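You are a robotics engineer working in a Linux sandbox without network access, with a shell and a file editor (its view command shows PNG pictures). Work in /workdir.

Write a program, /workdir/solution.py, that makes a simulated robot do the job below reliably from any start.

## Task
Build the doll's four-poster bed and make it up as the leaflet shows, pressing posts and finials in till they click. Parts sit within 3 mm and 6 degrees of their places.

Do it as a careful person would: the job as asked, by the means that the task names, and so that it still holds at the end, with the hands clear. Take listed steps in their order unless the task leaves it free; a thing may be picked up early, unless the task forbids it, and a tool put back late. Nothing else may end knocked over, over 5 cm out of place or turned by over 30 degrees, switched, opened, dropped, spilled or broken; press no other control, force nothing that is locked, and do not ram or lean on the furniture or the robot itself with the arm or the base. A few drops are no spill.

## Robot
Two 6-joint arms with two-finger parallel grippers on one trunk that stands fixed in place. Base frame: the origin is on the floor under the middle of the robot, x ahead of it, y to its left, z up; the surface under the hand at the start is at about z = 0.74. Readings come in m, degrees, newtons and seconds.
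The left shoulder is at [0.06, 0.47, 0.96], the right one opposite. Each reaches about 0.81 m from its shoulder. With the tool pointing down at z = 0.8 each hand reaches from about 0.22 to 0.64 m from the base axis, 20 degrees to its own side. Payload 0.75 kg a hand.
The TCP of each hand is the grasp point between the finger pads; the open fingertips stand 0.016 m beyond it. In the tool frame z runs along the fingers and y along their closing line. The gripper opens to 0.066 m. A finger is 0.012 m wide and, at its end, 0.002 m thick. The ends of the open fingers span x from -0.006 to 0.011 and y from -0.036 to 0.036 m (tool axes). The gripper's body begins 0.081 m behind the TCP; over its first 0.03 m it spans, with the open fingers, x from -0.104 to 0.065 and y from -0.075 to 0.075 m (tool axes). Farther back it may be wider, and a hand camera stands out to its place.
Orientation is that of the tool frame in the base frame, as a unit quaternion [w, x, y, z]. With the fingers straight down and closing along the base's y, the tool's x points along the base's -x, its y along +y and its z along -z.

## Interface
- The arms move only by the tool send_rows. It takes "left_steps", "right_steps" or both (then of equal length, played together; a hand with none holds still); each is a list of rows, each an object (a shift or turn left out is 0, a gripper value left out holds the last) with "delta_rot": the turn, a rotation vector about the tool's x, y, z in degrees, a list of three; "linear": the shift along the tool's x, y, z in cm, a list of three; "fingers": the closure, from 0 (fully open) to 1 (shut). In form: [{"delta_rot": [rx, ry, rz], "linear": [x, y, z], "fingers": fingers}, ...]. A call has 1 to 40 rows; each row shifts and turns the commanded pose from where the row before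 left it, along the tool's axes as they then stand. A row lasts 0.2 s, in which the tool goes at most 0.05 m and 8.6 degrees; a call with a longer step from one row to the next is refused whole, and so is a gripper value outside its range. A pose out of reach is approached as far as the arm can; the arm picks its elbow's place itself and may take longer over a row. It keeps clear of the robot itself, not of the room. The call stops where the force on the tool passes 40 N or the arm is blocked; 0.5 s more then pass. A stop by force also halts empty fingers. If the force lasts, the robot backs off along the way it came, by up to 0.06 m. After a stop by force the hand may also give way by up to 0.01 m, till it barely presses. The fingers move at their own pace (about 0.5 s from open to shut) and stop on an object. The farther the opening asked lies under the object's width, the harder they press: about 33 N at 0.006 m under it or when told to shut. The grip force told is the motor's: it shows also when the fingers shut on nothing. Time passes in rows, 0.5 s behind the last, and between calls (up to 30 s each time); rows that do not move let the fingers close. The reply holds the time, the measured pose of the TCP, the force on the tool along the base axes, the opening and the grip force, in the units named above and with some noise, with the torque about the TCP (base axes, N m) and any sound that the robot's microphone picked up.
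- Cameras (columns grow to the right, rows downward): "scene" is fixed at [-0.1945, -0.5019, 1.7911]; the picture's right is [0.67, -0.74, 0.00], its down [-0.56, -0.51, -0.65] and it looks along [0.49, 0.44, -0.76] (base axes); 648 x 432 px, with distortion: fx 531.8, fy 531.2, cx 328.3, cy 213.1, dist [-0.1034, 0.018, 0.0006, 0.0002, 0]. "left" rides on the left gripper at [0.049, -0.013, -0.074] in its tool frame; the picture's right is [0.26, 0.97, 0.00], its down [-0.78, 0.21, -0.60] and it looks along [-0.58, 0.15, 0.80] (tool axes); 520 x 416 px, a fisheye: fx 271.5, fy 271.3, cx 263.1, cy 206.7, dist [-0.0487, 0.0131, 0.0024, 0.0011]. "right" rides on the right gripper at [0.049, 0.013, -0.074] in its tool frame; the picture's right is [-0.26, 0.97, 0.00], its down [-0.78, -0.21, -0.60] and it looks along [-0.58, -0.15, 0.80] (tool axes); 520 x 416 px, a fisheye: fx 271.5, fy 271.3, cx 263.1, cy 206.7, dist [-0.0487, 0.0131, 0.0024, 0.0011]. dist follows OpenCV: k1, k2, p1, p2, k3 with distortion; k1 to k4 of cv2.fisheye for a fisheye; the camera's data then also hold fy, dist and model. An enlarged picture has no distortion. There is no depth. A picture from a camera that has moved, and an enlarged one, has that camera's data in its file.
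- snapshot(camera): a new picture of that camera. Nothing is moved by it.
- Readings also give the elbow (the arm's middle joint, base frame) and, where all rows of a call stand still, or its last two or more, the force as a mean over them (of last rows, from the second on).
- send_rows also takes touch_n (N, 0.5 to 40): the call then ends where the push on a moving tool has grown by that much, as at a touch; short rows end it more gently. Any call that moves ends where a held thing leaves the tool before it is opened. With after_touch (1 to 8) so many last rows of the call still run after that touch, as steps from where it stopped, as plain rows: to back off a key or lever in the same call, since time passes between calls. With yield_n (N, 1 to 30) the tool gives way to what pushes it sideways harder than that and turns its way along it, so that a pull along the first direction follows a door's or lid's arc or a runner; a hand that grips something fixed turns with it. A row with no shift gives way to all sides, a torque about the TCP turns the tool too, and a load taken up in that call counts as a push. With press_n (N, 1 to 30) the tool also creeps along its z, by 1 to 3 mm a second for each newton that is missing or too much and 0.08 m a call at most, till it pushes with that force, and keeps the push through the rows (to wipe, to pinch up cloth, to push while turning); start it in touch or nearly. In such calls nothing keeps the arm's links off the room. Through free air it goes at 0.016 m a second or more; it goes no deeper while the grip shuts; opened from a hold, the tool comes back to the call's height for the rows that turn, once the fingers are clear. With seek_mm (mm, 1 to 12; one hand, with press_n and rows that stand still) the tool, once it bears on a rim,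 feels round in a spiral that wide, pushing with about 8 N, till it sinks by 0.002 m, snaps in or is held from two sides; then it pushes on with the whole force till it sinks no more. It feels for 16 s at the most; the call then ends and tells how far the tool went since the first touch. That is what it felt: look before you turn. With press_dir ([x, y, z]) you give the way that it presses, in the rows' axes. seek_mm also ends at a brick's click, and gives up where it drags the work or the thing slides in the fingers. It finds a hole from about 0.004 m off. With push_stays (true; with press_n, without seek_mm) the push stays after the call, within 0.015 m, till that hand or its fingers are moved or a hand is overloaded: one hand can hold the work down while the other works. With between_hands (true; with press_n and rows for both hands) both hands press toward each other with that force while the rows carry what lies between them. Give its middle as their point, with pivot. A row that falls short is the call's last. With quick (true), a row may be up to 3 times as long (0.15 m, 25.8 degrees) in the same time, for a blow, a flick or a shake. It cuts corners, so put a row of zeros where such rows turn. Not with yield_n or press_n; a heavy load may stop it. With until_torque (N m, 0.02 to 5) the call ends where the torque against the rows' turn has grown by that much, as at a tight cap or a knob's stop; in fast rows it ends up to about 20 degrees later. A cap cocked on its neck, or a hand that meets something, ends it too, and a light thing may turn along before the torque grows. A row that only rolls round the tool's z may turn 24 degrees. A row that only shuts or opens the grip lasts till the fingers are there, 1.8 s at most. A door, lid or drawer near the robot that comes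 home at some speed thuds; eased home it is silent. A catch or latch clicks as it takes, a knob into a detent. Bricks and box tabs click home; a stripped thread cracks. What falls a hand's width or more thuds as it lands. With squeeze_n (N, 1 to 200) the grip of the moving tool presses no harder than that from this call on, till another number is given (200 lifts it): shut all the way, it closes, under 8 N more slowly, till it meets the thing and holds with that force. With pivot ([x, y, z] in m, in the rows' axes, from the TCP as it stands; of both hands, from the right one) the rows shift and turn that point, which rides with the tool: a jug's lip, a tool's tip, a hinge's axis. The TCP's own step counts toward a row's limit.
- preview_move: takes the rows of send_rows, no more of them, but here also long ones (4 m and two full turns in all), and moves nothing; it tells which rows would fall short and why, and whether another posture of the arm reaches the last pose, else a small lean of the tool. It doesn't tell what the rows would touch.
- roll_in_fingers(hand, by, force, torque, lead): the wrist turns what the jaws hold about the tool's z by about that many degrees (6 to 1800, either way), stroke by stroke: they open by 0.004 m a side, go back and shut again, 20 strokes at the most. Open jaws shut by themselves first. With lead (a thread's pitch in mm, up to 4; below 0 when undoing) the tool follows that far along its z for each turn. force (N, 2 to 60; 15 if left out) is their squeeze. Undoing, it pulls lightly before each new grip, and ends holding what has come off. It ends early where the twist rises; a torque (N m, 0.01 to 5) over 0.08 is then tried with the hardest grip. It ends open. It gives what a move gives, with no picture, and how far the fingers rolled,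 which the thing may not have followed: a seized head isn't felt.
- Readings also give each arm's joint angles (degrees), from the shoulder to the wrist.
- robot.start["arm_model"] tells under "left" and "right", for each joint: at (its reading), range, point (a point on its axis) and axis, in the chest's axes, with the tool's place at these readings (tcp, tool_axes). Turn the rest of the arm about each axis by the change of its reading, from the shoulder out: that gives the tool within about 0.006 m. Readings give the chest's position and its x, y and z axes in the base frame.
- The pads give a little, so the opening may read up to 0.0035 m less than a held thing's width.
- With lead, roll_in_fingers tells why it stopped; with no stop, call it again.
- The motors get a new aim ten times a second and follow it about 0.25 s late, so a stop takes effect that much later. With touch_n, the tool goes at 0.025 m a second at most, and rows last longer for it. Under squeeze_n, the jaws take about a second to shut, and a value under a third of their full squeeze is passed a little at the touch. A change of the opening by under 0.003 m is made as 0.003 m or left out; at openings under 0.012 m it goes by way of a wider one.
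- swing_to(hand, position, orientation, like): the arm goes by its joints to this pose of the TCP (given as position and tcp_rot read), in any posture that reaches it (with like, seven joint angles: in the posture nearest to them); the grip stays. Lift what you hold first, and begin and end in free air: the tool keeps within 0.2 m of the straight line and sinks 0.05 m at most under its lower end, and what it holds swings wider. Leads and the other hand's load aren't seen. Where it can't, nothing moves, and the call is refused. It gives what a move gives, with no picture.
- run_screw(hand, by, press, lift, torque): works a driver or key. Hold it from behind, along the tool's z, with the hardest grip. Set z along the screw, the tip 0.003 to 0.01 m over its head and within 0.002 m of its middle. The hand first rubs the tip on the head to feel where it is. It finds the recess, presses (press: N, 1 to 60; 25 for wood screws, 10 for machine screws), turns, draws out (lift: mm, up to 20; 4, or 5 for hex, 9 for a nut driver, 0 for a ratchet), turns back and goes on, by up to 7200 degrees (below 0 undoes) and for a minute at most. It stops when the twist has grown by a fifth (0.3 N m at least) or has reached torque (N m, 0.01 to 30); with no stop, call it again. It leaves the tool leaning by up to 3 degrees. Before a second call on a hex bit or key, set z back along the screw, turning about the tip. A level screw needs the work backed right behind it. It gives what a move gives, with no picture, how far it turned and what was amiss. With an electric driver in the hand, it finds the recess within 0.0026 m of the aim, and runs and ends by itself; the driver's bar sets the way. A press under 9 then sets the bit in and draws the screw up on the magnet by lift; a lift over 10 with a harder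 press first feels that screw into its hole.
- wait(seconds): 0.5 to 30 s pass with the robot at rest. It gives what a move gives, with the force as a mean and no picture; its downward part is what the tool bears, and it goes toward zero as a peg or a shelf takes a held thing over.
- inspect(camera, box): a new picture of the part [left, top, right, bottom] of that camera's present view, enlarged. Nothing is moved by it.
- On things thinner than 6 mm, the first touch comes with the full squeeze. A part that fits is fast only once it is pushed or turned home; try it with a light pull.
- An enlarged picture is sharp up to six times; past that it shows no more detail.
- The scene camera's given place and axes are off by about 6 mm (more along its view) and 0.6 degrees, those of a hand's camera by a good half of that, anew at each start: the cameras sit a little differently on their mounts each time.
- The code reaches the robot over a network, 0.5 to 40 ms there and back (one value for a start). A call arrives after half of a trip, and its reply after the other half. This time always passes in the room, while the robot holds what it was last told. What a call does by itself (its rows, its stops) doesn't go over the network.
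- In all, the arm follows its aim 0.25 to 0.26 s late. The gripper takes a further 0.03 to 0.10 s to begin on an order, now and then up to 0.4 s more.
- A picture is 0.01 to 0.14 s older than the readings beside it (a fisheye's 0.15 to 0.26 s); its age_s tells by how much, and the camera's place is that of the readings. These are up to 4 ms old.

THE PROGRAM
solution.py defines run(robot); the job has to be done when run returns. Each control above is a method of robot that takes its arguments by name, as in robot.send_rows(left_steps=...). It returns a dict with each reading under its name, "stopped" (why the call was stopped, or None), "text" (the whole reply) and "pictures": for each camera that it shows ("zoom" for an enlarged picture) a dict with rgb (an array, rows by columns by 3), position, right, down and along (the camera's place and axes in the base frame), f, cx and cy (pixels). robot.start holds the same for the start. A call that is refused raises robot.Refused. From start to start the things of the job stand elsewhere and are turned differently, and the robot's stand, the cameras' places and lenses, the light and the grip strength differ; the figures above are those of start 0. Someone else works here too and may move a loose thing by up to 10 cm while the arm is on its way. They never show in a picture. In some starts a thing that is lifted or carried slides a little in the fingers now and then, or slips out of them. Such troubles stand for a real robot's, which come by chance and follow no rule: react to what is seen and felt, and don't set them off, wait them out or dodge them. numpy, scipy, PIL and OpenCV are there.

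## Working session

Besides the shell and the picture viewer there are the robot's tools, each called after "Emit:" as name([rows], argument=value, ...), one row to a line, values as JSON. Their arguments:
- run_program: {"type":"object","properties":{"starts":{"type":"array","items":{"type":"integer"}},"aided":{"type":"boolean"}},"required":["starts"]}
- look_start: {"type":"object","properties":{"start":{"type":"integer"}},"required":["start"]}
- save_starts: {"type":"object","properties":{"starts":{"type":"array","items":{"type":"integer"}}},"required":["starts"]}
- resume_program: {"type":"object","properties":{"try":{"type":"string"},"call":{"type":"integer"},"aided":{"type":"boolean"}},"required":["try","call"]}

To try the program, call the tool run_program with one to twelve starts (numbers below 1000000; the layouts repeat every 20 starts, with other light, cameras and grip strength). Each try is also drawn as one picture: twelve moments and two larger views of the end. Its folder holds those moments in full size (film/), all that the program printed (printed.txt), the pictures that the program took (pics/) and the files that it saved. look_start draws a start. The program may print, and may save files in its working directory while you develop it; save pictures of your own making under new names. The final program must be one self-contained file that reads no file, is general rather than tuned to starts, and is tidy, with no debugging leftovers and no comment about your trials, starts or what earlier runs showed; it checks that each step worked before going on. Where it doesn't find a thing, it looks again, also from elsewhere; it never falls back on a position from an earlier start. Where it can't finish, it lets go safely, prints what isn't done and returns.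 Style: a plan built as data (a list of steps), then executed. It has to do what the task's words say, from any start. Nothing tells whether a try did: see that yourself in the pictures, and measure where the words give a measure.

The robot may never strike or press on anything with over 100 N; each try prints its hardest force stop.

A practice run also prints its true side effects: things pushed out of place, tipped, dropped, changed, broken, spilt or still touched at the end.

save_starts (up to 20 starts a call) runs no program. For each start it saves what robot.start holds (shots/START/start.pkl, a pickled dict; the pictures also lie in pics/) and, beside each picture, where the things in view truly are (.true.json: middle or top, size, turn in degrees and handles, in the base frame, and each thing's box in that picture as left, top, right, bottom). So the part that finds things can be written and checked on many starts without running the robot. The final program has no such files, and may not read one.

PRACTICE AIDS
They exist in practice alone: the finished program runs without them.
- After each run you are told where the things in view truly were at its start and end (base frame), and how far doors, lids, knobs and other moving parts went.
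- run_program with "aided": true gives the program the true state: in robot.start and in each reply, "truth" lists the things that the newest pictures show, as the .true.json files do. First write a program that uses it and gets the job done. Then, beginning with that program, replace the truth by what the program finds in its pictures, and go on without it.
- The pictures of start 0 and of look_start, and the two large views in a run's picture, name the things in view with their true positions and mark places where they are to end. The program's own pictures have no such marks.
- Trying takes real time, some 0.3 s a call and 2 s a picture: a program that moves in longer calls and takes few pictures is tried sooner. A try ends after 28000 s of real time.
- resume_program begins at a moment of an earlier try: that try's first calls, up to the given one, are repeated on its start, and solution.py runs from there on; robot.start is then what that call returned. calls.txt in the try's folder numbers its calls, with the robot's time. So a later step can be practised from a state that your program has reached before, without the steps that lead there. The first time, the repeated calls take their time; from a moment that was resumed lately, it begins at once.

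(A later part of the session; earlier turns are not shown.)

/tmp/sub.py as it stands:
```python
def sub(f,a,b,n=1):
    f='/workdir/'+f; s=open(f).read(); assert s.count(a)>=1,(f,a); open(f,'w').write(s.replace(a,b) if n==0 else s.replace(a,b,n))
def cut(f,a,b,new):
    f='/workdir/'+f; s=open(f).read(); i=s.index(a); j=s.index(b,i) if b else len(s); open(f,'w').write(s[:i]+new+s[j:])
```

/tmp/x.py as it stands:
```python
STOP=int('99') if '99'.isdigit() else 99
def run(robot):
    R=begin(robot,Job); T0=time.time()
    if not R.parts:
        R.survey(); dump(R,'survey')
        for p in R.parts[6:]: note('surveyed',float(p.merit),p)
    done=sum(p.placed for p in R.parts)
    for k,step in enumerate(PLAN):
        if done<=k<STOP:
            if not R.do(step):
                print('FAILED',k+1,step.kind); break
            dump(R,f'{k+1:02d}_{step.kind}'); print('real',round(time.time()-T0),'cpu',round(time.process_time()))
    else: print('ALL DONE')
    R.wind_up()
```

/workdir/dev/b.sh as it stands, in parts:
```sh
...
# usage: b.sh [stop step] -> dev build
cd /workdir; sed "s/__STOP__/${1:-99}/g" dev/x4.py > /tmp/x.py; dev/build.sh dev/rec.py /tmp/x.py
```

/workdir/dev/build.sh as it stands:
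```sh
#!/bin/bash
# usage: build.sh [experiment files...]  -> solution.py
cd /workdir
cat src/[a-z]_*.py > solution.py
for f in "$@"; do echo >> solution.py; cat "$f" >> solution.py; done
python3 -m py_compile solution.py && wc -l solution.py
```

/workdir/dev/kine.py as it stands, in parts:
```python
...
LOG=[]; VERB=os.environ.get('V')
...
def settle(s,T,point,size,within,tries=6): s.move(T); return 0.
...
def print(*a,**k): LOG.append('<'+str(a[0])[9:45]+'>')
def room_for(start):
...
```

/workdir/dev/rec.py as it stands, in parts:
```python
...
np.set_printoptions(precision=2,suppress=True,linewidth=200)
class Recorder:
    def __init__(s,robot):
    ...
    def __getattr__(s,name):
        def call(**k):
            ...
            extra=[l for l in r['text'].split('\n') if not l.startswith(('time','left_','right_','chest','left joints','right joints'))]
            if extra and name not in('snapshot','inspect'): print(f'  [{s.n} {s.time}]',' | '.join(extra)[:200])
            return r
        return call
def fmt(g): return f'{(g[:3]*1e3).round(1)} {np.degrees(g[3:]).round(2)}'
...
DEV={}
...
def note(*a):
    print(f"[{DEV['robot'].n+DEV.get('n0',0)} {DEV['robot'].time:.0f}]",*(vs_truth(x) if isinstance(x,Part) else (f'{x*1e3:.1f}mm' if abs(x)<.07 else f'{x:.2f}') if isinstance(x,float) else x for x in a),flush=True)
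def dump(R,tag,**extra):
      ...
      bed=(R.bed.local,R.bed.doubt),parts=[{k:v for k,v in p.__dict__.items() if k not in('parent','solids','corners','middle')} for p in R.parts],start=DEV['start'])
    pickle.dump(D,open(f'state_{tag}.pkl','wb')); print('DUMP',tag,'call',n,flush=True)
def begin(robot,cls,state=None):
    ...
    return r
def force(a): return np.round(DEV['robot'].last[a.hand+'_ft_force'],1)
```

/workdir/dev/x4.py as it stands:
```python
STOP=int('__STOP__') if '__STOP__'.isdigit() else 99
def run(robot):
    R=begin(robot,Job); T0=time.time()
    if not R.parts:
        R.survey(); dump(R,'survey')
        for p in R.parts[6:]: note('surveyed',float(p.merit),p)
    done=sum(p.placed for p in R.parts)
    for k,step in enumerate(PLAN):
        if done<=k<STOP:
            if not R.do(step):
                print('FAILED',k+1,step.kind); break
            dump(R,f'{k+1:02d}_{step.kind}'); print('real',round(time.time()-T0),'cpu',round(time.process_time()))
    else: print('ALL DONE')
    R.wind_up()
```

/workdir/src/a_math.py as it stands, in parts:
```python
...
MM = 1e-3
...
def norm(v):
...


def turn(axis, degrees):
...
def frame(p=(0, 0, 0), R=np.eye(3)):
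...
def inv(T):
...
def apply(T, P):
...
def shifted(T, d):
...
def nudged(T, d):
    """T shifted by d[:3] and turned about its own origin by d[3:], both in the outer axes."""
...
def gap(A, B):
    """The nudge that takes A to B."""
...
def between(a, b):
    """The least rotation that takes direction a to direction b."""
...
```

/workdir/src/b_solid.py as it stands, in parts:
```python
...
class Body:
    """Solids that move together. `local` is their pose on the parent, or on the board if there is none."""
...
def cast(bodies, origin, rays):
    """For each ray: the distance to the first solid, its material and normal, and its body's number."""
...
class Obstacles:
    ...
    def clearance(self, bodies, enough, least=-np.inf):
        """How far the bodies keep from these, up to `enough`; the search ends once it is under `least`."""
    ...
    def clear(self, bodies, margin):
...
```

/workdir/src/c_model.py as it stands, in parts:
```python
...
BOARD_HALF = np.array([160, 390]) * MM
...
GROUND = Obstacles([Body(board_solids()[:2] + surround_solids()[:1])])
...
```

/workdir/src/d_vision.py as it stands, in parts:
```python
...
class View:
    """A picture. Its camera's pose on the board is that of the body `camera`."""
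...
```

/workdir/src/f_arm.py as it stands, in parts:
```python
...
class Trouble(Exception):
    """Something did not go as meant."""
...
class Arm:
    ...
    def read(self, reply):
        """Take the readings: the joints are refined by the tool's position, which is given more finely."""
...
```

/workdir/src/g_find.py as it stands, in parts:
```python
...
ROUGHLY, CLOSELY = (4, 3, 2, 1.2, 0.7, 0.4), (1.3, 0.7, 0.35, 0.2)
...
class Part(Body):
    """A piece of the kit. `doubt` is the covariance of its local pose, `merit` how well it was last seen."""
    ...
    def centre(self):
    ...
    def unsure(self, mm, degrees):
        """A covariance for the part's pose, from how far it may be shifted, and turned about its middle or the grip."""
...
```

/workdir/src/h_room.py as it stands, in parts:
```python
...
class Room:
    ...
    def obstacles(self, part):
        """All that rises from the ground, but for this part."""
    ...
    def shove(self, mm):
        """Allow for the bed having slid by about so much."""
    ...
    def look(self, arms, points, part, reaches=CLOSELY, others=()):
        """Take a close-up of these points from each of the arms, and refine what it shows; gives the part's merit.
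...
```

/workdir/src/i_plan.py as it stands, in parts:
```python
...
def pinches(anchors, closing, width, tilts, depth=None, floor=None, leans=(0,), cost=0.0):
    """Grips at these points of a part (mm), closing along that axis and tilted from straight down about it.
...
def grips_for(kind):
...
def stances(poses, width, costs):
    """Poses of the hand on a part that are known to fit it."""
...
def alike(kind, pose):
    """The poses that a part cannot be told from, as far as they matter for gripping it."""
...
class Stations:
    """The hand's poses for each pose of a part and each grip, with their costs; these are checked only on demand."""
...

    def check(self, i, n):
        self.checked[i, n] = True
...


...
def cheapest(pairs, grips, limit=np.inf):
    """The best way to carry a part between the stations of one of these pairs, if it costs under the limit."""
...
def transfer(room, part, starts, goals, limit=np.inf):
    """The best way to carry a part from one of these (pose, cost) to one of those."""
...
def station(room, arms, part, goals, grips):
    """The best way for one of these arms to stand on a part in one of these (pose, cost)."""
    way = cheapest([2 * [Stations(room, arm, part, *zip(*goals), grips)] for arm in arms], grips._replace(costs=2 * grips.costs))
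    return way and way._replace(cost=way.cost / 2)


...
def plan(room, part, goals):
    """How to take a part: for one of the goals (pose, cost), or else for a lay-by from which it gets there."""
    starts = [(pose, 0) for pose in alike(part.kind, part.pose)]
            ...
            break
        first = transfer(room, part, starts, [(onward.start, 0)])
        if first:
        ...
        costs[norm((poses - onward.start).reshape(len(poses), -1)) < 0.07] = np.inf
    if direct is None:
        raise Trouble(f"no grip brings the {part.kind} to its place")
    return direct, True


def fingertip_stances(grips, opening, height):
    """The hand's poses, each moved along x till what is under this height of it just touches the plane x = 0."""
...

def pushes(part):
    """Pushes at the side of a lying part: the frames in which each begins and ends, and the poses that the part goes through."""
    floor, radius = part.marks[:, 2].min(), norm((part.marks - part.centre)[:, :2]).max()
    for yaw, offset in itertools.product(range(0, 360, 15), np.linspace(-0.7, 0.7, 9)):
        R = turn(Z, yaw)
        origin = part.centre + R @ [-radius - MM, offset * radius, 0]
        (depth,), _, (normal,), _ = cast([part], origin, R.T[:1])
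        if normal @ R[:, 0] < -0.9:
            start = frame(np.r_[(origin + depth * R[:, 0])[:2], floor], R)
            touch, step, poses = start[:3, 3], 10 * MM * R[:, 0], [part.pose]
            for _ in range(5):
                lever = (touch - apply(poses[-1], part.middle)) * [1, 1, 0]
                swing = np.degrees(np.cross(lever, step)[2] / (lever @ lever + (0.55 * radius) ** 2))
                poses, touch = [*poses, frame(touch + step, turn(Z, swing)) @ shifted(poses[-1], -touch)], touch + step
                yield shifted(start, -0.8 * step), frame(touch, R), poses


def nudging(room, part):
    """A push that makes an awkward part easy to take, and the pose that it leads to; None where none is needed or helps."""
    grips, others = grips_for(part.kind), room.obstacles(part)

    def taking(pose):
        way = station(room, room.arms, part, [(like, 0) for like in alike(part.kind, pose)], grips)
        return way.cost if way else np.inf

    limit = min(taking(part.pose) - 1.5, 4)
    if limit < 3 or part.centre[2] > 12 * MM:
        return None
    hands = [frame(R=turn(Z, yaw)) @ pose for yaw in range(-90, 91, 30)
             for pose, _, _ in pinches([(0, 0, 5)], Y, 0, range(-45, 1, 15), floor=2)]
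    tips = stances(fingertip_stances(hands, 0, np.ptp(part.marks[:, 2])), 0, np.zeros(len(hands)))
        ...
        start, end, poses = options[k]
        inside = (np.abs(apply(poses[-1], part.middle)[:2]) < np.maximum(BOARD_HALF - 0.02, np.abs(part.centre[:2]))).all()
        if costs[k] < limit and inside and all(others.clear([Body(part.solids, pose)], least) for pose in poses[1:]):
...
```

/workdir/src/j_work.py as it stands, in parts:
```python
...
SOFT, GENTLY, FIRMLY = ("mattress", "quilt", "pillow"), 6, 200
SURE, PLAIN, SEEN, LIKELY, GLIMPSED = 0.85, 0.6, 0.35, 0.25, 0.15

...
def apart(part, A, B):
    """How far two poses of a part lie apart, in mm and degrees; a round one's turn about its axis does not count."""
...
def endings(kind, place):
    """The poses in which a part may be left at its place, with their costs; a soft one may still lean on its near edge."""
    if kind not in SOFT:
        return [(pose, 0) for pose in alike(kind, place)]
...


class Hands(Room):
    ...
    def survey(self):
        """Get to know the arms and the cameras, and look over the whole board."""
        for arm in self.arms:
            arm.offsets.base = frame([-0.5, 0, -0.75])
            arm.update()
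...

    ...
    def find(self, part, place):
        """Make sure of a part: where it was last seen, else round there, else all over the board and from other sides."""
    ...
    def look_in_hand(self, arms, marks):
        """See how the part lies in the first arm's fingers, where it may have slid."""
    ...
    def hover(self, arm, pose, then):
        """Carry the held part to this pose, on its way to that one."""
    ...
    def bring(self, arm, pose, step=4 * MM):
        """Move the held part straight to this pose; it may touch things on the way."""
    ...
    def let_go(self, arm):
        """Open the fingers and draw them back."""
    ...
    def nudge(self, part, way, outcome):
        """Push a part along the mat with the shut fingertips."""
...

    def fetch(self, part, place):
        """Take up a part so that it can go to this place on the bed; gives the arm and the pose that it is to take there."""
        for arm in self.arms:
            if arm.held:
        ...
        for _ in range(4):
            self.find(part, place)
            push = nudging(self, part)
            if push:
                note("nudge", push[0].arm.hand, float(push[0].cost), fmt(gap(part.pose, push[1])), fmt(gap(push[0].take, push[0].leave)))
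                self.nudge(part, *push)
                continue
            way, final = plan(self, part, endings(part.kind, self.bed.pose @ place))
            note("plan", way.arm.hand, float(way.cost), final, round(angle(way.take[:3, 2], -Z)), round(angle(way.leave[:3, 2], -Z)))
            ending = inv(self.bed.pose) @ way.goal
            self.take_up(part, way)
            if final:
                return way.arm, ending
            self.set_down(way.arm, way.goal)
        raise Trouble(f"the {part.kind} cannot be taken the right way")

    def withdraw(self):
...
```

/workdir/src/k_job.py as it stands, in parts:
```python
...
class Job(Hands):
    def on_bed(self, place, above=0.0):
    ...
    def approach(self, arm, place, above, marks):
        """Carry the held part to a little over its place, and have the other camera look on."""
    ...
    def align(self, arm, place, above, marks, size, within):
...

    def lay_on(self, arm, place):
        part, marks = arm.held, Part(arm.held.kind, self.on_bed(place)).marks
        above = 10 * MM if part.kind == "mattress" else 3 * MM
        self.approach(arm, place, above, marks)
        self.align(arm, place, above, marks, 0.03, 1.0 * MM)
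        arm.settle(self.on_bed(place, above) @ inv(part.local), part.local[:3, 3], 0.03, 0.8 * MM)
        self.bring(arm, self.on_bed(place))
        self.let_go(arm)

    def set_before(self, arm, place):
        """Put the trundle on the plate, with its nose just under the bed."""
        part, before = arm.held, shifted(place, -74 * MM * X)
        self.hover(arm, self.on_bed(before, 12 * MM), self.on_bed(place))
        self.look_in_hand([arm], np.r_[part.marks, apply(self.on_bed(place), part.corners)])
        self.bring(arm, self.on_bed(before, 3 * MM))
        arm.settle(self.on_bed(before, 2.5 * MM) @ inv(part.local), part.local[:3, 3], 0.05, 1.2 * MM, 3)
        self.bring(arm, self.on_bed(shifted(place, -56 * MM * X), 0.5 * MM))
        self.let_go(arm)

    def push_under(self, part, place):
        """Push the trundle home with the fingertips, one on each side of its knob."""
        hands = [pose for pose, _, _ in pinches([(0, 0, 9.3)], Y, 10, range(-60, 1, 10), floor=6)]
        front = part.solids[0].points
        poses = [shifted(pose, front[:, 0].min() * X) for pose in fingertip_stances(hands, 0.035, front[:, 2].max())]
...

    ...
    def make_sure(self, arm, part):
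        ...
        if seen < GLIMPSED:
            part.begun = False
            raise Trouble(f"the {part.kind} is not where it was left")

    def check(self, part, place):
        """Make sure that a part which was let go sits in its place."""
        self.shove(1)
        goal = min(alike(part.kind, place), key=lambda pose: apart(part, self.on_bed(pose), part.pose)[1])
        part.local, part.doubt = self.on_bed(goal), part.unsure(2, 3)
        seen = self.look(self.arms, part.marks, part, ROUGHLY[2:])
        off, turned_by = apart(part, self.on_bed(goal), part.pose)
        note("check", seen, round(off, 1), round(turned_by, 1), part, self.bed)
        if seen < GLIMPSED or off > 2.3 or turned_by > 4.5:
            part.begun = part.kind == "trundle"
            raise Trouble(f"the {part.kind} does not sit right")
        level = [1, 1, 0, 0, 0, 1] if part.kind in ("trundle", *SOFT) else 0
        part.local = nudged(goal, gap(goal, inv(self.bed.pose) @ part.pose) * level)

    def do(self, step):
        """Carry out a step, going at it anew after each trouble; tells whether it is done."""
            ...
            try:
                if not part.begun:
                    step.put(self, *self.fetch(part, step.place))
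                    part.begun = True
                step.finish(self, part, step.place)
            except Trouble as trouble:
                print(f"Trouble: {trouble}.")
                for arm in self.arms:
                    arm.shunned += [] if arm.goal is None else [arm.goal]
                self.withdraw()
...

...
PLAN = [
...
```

```bash
cd /workdir; python3 - <<'E'
exec(open('/tmp/sub.py').read())
# pushes over the board's edge
cut('src/i_plan.py','def pushes(part):','def nudging(','''def pushes(part):
    """Pushes at the side of a lying part: the frames in which each begins and ends, and the poses that the part goes through.

    A part that lies on the table can also be pushed from above the board.
    """
    floor, radius = part.marks[:, 2].min(), norm((part.marks - part.centre)[:, :2]).max()
    for yaw, offset in itertools.product(range(0, 360, 15), np.linspace(-0.7, 0.7, 9)):
        R = turn(Z, yaw)
        origin = part.centre + R @ [-radius - MM, offset * radius, 0]
        (depth,), _, (normal,), _ = cast([part], origin, R.T[:1])
        if normal @ R[:, 0] < -0.9:
            touch, step, poses = origin + depth * R[:, 0], 10 * MM * R[:, 0], [part.pose]
            touch[2] = max(floor, -MM) if (np.abs(touch - step)[:2] < BOARD_HALF + 3 * MM).all() else floor
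            start = frame(touch - 0.8 * step, R)
            for _ in range(5):
                lever = (touch - apply(poses[-1], part.middle)) * [1, 1, 0]
                swing = np.degrees(np.cross(lever, step)[2] / (lever @ lever + (0.55 * radius) ** 2))
                poses, touch = [*poses, frame(touch + step, turn(Z, swing)) @ shifted(poses[-1], -touch)], touch + step
                yield start, frame(touch, R), poses


def stays_level(part, pose):
    """Whether a part that is pushed to this pose keeps to the mat, or to the table if it lies there."""
    before, after = part.centre[:2], apply(pose, part.middle)[:2]
    if (np.abs(before) < BOARD_HALF).all() or part.centre[2] > -MM:
        return (np.abs(after) < np.maximum(BOARD_HALF - 0.02, np.abs(before))).all()
    return after[0] > min(before[0], -0.15) - 2 * MM and GROUND.clear([Body(part.solids, shifted(pose, 3 * MM * Z))], 0)


''')
cut('src/i_plan.py',"        inside = (np.abs","            way = cheapest","""        if costs[k] < limit and stays_level(part, poses[-1]) and all(others.clear([Body(part.solids, pose)], least) for pose in poses[1:]):
""")
# endings, fetch
sub('src/j_work.py','''    """The poses in which a part may be left at its place, with their costs; a soft one may still lean on its near edge."""
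''','''    """The poses in which a part may be let go, with their costs.

    The trundle is left with its nose just under the bed; a soft part may still lean on its near edge.
    """
    if kind == "trundle":
        return [(shifted(place, -56 * MM * place[:3, 0]), 0)]
''')
sub('src/j_work.py','''        """Take up a part so that it can go to this place on the bed; gives the arm and the pose that it is to take there."""
''','''        """Take up a part so that it can go to this place on the bed, unless it is there already.

        Gives the arm, and the pose on the bed in which that is to let it go.
        """
''')
sub('src/j_work.py','''            self.find(part, place)
            push =''','''            self.find(part, place)
            if self.sits(part, place, LEEWAYS.get(part.kind)):
                return None
            push =''')
sub('src/j_work.py','''    def fetch(self''','''    def sits(self, part, place, leeway=None):
        """Whether a part lies at its place on the bed, within a leeway along the three axes (mm) and of turn (degrees).

        If none is given, it is a narrow one that widens with each setback, towards what the leaflet allows.
        """
        goal = self.bed.pose @ self.nearest(part, place)
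        near = min(2 + 0.3 * self.setbacks, 2.9)
        mm, degrees = leeway or ((near, near, 3.5), 2 * near)
        return norm((part.centre - apply(goal, part.middle)) / mm) < MM and apart(part, goal, part.pose)[1] < degrees

    def nearest(self, part, place):
        """Of the ways in which a part can lie at its place, the one that it is turned least from."""
        return min(alike(part.kind, place), key=lambda pose: apart(part, self.bed.pose @ pose, part.pose)[1])

    def fetch(self''')
sub('src/j_work.py','''SURE, PLAIN''','''# Within these leeways a part needs only to be pushed home.
LEEWAYS = {"trundle": ((80, 8, 4), 8), "post": ((9, 9, 12), 8), "finial": ((4, 4, 7), 12)}
SURE, PLAIN''')
cut('src/k_job.py','    def lay_on(','    def push_under','''    def lay_on(self, arm, place):
        """Lay a soft part down; the mattress is aimed from above the rails that it goes between."""
        part, marks = arm.held, Part(arm.held.kind, self.on_bed(place)).marks
        rails = 8 * MM if part.kind == "mattress" else 0
        self.approach(arm, place, rails + 3 * MM, marks)
        self.align(arm, place, rails + 3 * MM, marks, 0.03, 1.0 * MM)
        miss = arm.settle(self.on_bed(place, rails + 0.5 * MM) @ inv(part.local), part.local[:3, 3], 0.03, 0.7 * MM)
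        note("settled", miss, fmt(gap(self.on_bed(place), part.pose)))
        if rails:
            self.bring(arm, self.on_bed(place, -MM))
        self.let_go(arm)

    def set_before(self, arm, place):
        """Put the trundle on the plate, and its nose under the bed."""
        part, before = arm.held, shifted(place, -18 * MM * X)
        self.hover(arm, self.on_bed(before, 12 * MM), self.on_bed(place))
        self.look_in_hand([arm], np.r_[part.marks, apply(self.on_bed(shifted(place, 0.05 * X)), part.corners)])
        self.bring(arm, self.on_bed(before, 3 * MM))
        arm.settle(self.on_bed(before, 2.5 * MM) @ inv(part.local), part.local[:3, 3], 0.05, 1.2 * MM, 3)
        self.bring(arm, self.on_bed(place, 0.5 * MM))
        self.let_go(arm)

''')
cut('src/k_job.py','    def check(','    def do(','''    def check(self, part, place):
        """Make sure that a part which was let go sits in its place."""
        self.shove(1)
        goal = self.nearest(part, place)
        part.local = self.on_bed(goal)
        part.doubt = part.unsure((2, 2, 0.3), (0.3, 0.3, 3)) if part.kind == "trundle" else part.unsure(2, 3)
        seen = self.look(self.arms, part.marks, part, ROUGHLY[2:])
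        note("check", seen, fmt(gap(self.on_bed(goal), part.pose)), part, self.bed)
        if seen < GLIMPSED or not self.sits(part, place):
            part.begun = False
            raise Trouble(f"the {part.kind} does not sit right")
        level = [1, 1, 0, 0, 0, 1] if part.kind in ("trundle", *SOFT) else 0
        part.local = nudged(goal, gap(goal, inv(self.bed.pose) @ part.pose) * level)

''')
sub('src/k_job.py','''                if not part.begun:
                    step.put(self, *self.fetch(part, step.place))
                    part.begun = True
''','''                taken = not part.begun and self.fetch(part, step.place)
                if taken:
                    step.put(self, *taken)
                part.begun = True
''')
sub('src/k_job.py',"        part.begun = False\n        for arm in self.arms:\n            arm.shunned","        for arm in self.arms:\n            arm.shunned")
sub('src/k_job.py','''            except Trouble as trouble:
                print(f"Trouble: {trouble}.")
''','''            except Trouble as trouble:
                print(f"Trouble: {trouble}.")
                note("TROUBLE", str(trouble))
''')
# dev recorder: notes go to a file, fits are harvested as they come
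sub('dev/rec.py',"""else x for x in a),flush=True)""","""else x for x in a),flush=True,file=LOGF)""")
sub('dev/rec.py',"class Recorder:","LOGF=open('log.txt','w') if __import__('os').getcwd()!='/workdir' else None\nclass Recorder:")
sub('dev/rec.py',"""' | '.join(extra)[:200])""","""' | '.join(extra)[:200],file=LOGF)""")
sub('dev/rec.py',"print('DUMP',tag,'call',n,flush=True)","print('DUMP',tag,'call',n,flush=True,file=LOGF)")
sub('dev/rec.py',"def force(a):","""_vi=View.__init__
def _init(s,p,c): _vi(s,p,c); s.call=DEV['robot'].n if 'robot' in DEV else 0
View.__init__=_init
def snap(tag,views,part):
    R=DEV['R']
    with open('harvest.pkl','ab') as f: pickle.dump(dict(tag=tag,n=DEV['robot'].n,views=[dict(call=v.call,cam=v.camera.pose,mat=v.mat,hand=[a.hand for a in R.arms if a.camera is v.camera]) for v in views],part=R.parts.index(part) if part in R.parts else None,
        parts=[(p.kind,p.pose,p.placed,p.carried) for p in R.parts],bed=R.bed.pose,arms=[(a.hand,a.pose,a.opening) for a in R.arms],truth=DEV['robot'].truth,O=DEV.get('O')),f)
_locate=Room.locate
def _loc(s,views,parts=(),reaches=CLOSELY):
    r=_locate(s,views,parts,reaches); snap(__import__('sys')._getframe(2).f_code.co_name,views,parts[0] if parts else None); return r
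Room.locate=_loc
def force(a):""")
sub('dev/rec.py',"    return r\n_vi=","    if __import__('sys')._getframe(1).f_code.co_name=='examine': snap('examine',views,part)\n    return r\n_vi=")
sub('dev/x4.py',"print('real',round(time.time()-T0),'cpu',round(time.process_time()))","note('real',round(time.time()-T0),'cpu',round(time.process_time()))")
E
dev/b.sh; export OMP_NUM_THREADS=1 OPENBLAS_NUM_THREADS=1; python3 dev/kine.py 7 8 18 13 | cut -c1-700
```

```text
2245 solution.py
8 |tru l0.5(20>20) |hea l0.3(30>30) |foo r0.9(45>45) |mat l3.8(40>40) |pil l3.5(21>25) |qui l5.4(40>41) |pos r0.6(50>50) pr0.3 |pos r1.4(70>20) l1.5(0>90) <the left arm has no free way.> l1.5(0>90) pl0.3 |pos r0.6(50>50) pr0.3 |pos r0.9(50>50) pl0.3 |can r1.7(40>40) |fin l1.7(30>60) pr0.3 |fin l1.3(20>70) pl0.3 |fin r1.3(20>70) pr0.3 |fin r2.1(16>80) pl0.3 357 2402 99
18 |tru r0.7(40>40) |hea l1.8(45>45) |foo r0.8(45>45) |mat l0.7(30>30) r7.0(40>42) |pil l0.2(10>10) r5.5(40>48) |qui l0.5(30>30) r4.0(30>36) |pos r0.6(50>50) pr0.3 |pos r3.7(80>10) l2.0(30>60) pl0.5 |pos r0.6(50>50) pr0.3 |pos r0.8(50>50) pl0.3 |can r1.9(40>40) |fin l0.6(0>0) r1.6(20>70) pr0.3 |fin l2.0(16>80) pl0.4 |fin r1.4(0>90) pr0.3 |fin r1.5(20>70) pl0.3 407 2758 105
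7 |tru r0.2(0>0) |hea r0.7(45>45) |foo r0.1(0>0) |mat l0.4(20>20) r1.9(21>20) |pil r2.7(20>20) |qui l0.1(10>10) r1.0(10>10) |pos r0.6(50>50) pr0.2 |pos r0.6(50>50) pl0.3 |pos r0.5(50>50) pr0.2 |pos r0.5(50>50) pl0.3 |can r0.2(10>10) |fin l0.7(10>10) r1.4(20>70) pr0.2 |fin <no grip brings the finial to its pla> <no grip brings the finial to its pla> FAIL |fin r2.5(0>90) pr0.2 |fin r1.3(20>70) pl0.3 359 2449 240
13 |tru r0.5(20>20) |hea r4.1(55>55) |foo r0.5(30>30) |mat l1.1(30>30) r4.8(21>25) |pil l0.2(10>10) r3.1(40>42) |qui NUDGEl0.4 l0.8(40>40) r3.2(30>32) |pos r0.6(50>50) pr0.3 |pos r2.2(60>60) pr0.9 |pos r0.6(50>50) pr0.3 |pos r0.6(50>50) pr0.3 |can r1.4(40>40) |fin l1.2(30>30) r1.3(20>70) pr0.3 |fin l3.5(16>80) pr0.7 |fin r1.4(0>90) pr0.2 |fin r1.7(30>60) pl0.3 397 2644 100
```

```bash
cd /workdir; cat > /tmp/t1.py <<'E'
__name__='x'; exec(open('/workdir/dev/kine.py').read()); print=builtins.print
def placed(R,n):
    for step in PLAN[:n]:
        p=[p for p in R.parts if p.kind==step.kind and not p.placed][0]; p.local,p.parent,p.placed=step.place,R.bed,True
for s in (8,18,13,19,5):
    R=room_for(s); placed(R,6); P=[p for p in R.parts if p.kind=='post']; print(s,[int(p.centre[1]*1e3) for p in P])
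    for step in PLAN[6:10]:
        o=[]
        for p in P:
            w=transfer(R,p,[(q,0) for q in alike('post',p.pose)],endings('post',step.place)); o.append(f'{w.arm.hand[0]}{w.cost:.1f}' if w else '--')
        print('  ',(step.place[:2,3]*1e3),o)
R=room_for(7); placed(R,11); p=[p for p in R.parts if p.kind=='finial' and p.centre[1]>.39][0]; print(p.pose,p.centre,GROUND.clearance([p],.01))
O=list(pushes(p)); print(len(O),sum(stays_level(p,o[2][-1]) for o in O))
E
python3 /tmp/t1.py
```

```text
8 [-164, -223, -281, -339]
   [111. -68.] ['r0.6', 'r0.6', 'r0.6', 'r0.6']
   [111.  68.] ['--', '--', '--', '--']
   [ 39. -68.] ['r0.6', 'r0.6', 'r0.6', 'r0.6']
   [39. 68.] ['r0.9', 'r0.9', 'r0.9', 'r0.9']
18 [-165, -223, -281, -338]
   [111. -68.] ['r0.6', 'r0.6', 'r0.6', 'r0.6']
   [111.  68.] ['r6.5', 'r7.8', 'r6.5', 'r6.1']
   [ 39. -68.] ['r0.6', 'r0.6', 'r0.6', 'r0.6']
   [39. 68.] ['r0.8', 'r0.8', 'r0.8', 'r0.8']
13 [-164, -222, -281, -338]
   [111. -68.] ['r0.6', 'r0.6', 'r0.6', 'r0.6']
   [111.  68.] ['r2.2', 'r2.2', 'r1.9', 'r1.8']
   [ 39. -68.] ['r0.6', 'r0.6', 'r0.6', 'r0.6']
   [39. 68.] ['r0.6', 'r0.6', 'r0.6', 'r0.6']
19 [-165, -223, -281, -338]
   [111. -68.] ['r0.6', 'r0.6', 'r0.6', 'r0.6']
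   [111.  68.] ['r1.4', 'r1.4', 'r1.4', 'r1.3']
   [ 39. -68.] ['r0.6', 'r0.6', 'r0.6', 'r0.6']
   [39. 68.] ['r0.6', 'r0.6', 'r0.6', 'r0.6']
5 [-165, -223, -281, -338]
   [111. -68.] ['r0.6', 'r0.6', 'r0.6', 'r0.6']
   [111.  68.] ['r1.4', 'r1.4', 'r1.4', 'r1.3']
   [ 39. -68.] ['r0.6', 'r0.6', 'r0.6', 'r0.6']
   [39. 68.] ['r0.6', 'r0.6', 'r0.6', 'r0.6']
[[-0.      0.4848 -0.8746  0.0405]
 [-0.     -0.8746 -0.4848  0.4054]
 [-1.      0.      0.     -0.0031]
 [ 0.      0.      0.      1.    ]] [ 0.029   0.399  -0.0031] 1.734723475976807e-18
410 200
```

```bash
cd /workdir; cat > /tmp/t1.py <<'E'
__name__='x'; exec(open('/workdir/dev/kine.py').read()); print=builtins.print
def placed(R,n):
    for step in PLAN[:n]:
        p=[p for p in R.parts if p.kind==step.kind and not p.placed][0]; p.local,p.parent,p.placed=step.place,R.bed,True
room=R=room_for(7); placed(R,11); part=p=[p for p in R.parts if p.kind=='finial' and p.centre[1]>.39][0]
grips, others = grips_for(part.kind), room.obstacles(part)
hands = [frame(R=turn(Z, yaw)) @ pose for yaw in range(-90, 91, 30) for pose, _, _ in pinches([(0, 0, 5)], Y, 0, range(-45, 1, 15), floor=2)]
tips = stances(fingertip_stances(hands, 0, np.ptp(part.marks[:, 2])), 0, np.zeros(len(hands)))
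options=list(pushes(p)); ends = [alike(part.kind, poses[-1])[0] for _, _, poses in options]
costs = np.min([(Stations(room, arm, part, ends, 0, grips).cost + grips.costs).min(1) for arm in room.arms], 0)
order=list(np.argsort(costs + [0.15 * len(poses) for _, _, poses in options]))
n=0
for r,k in enumerate(order):
    start,end,poses=options[k]
    if stays_level(p,poses[-1]) and len(poses)==3:
        way = cheapest([[Stations(room, arm, part, [pose], 0, tips) for pose in (start, end)] for arm in room.arms], tips, 5)
        w=station(room, room.arms, part, [(like, 0) for like in alike(part.kind, poses[-1])], grips)
        print(r,round(costs[k],1),(start[:3,3]*1e3).round(),start[:2,0].round(1),way and round(way.cost,1),w and round(w.cost,1),others.clearance([Body(p.solids,poses[-1])],.01)); n+=1
        if n>14: break
E
python3 /tmp/t1.py
```

```text
82 0.3 [ 18. 383.  -1.] [0.3 1. ] 0.0 0.3 0.01
83 0.3 [ 24. 382.  -1.] [0. 1.] 0.0 0.3 0.01
85 0.3 [ 28. 383.  -1.] [-0.3  1. ] 0.0 0.3 0.01
86 0.3 [ 22. 382.  -1.] [0. 1.] 0.0 0.3 0.01
87 0.3 [ 20. 383.  -1.] [0.3 1. ] 0.0 0.3 0.01
88 0.3 [ 41. 393.  -1.] [-0.5  0.9] 0.0 0.3 0.01
89 0.3 [ 39. 389.  -1.] [-0.3  1. ] 0.0 0.3 0.01
92 0.3 [ 43. 394.  -1.] [-0.5  0.9] 0.0 0.3 0.01
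94 0.3 [ 43. 395.  -7.] [-0.7  0.7] None 0.3 0.01
95 0.3 [ 40. 390.  -1.] [-0.5  0.9] 0.0 0.3 0.01
96 0.3 [ 20. 383.  -1.] [0. 1.] 0.0 0.3 0.01
97 0.3 [ 40. 393.  -1.] [-0.3  1. ] 0.0 0.3 0.01
98 0.3 [ 34. 389.  -1.] [0. 1.] 0.0 0.3 0.01
100 0.3 [ 45. 396.  -7.] [-0.7  0.7] 0.7 0.3 0.01
101 0.3 [ 32. 385.  -1.] [-0.5  0.9] 0.0 0.3 0.01
```

```bash
cd /workdir; python3 - <<'E'
exec(open('/tmp/sub.py').read())
sub('src/i_plan.py',"first = transfer(room, part, starts, [(onward.start, 0)])","first = transfer(room, part, starts, [(pose, 0) for pose in alike(part.kind, onward.start)])")
sub('src/i_plan.py','''    if direct is None:
        raise Trouble(f"no grip brings the {part.kind} to its place")
''','')
sub('src/i_plan.py','''    """How to take a part: for one of the goals (pose, cost), or else for a lay-by from which it gets there."""''','''    """How to take a part, if at all, and whether that is for one of the goals (pose, cost) or for a lay-by on the way."""''')
sub('src/i_plan.py','''def nudging(room, part):
    """A push that makes an awkward part easy to take, and the pose that it leads to; None where none is needed or helps."""''','''def nudging(room, part, needed):
    """A push that makes an awkward part easy to take, and the pose that it leads to; None where none helps."""''')
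sub('src/i_plan.py',"limit = min(taking(part.pose) - 1.5, 4)","limit = 4 if needed else min(taking(part.pose) - 1.5, 4)")
cut('src/j_work.py',"            push = nudging(self, part)","            note(\"plan\"",'''            way, final = plan(self, part, endings(part.kind, self.bed.pose @ place))
            push = nudging(self, part, way is None)
            if push:
                note("nudge", push[0].arm.hand, float(push[0].cost), fmt(gap(part.pose, push[1])), fmt(gap(push[0].take, push[0].leave)))
                self.nudge(part, *push)
                continue
            if way is None:
                raise Trouble(f"no grip brings the {part.kind} to its place")
''')
E
cat > /tmp/t1.py <<'E'
__name__='x'; exec(open('/workdir/dev/kine.py').read()); P=builtins.print
def placed(R,n):
    for step in PLAN[:n]:
        p=[p for p in R.parts if p.kind==step.kind and not p.placed][0]; p.local,p.parent,p.placed=step.place,R.bed,True
R=room_for(7); placed(R,12); p=[p for p in R.parts if p.kind=='finial' and not p.placed][0]; P(p.centre); P(R.do(PLAN[12]),LOG); LOG.clear()
R=room_for(8); placed(R,7); _r=Room.route
def route(s,arm,goal):
    r=_r(s,arm,goal)
    if r is None: LOG.append(f'x{arm.hand[0]}{np.degrees(arm.q).round()}>{np.degrees(goal).round()} {sys._getframe(1).f_code.co_name}')
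    return r
Room.route=route; P(R.do(PLAN[7]),'\n'.join(LOG))
E
python3 /tmp/t1.py
```

```text
[ 0.029   0.399  -0.0031]
True ['NUDGEl0.0', 'l2.4(33>33)', 'l1.2(20>70)', 'pr0.3']
True r1.4(70>20)
l1.5(0>90)
xr[ 53.  47.  70.  16.  48. -46.]>[  0. -25. 115.   0.  80.   0.] clearings
<the left arm has no free way.>
l1.5(0>90)
pl0.3
```

```bash
cd /workdir; wc -l src/*; cat dev/b.sh; cat dev/x4.py; ls runs | tail -8
```

```text
    81 src/a_math.py
   139 src/b_solid.py
   117 src/c_model.py
   207 src/d_vision.py
   103 src/e_kin.py
   296 src/f_arm.py
   183 src/g_find.py
   247 src/h_room.py
   289 src/i_plan.py
   262 src/j_work.py
   215 src/k_job.py
  2139 total
#!/bin/bash
# usage: b.sh [stop step] -> dev build
cd /workdir; sed "s/__STOP__/${1:-99}/g" dev/x4.py > /tmp/x.py; dev/build.sh dev/rec.py /tmp/x.py
STOP=int('__STOP__') if '__STOP__'.isdigit() else 99
def run(robot):
    R=begin(robot,Job); T0=time.time()
    if not R.parts:
        R.survey(); dump(R,'survey')
        for p in R.parts[6:]: note('surveyed',float(p.merit),p)
    done=sum(p.placed for p in R.parts)
    for k,step in enumerate(PLAN):
        if done<=k<STOP:
            if not R.do(step):
                print('FAILED',k+1,step.kind); break
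            dump(R,f'{k+1:02d}_{step.kind}'); note('real',round(time.time()-T0),'cpu',round(time.process_time()))
    else: print('ALL DONE')
    R.wind_up()
028_start41
029_start41
030_start20
030_start24
030_start26
030_start30
030_start33
030_start54
```

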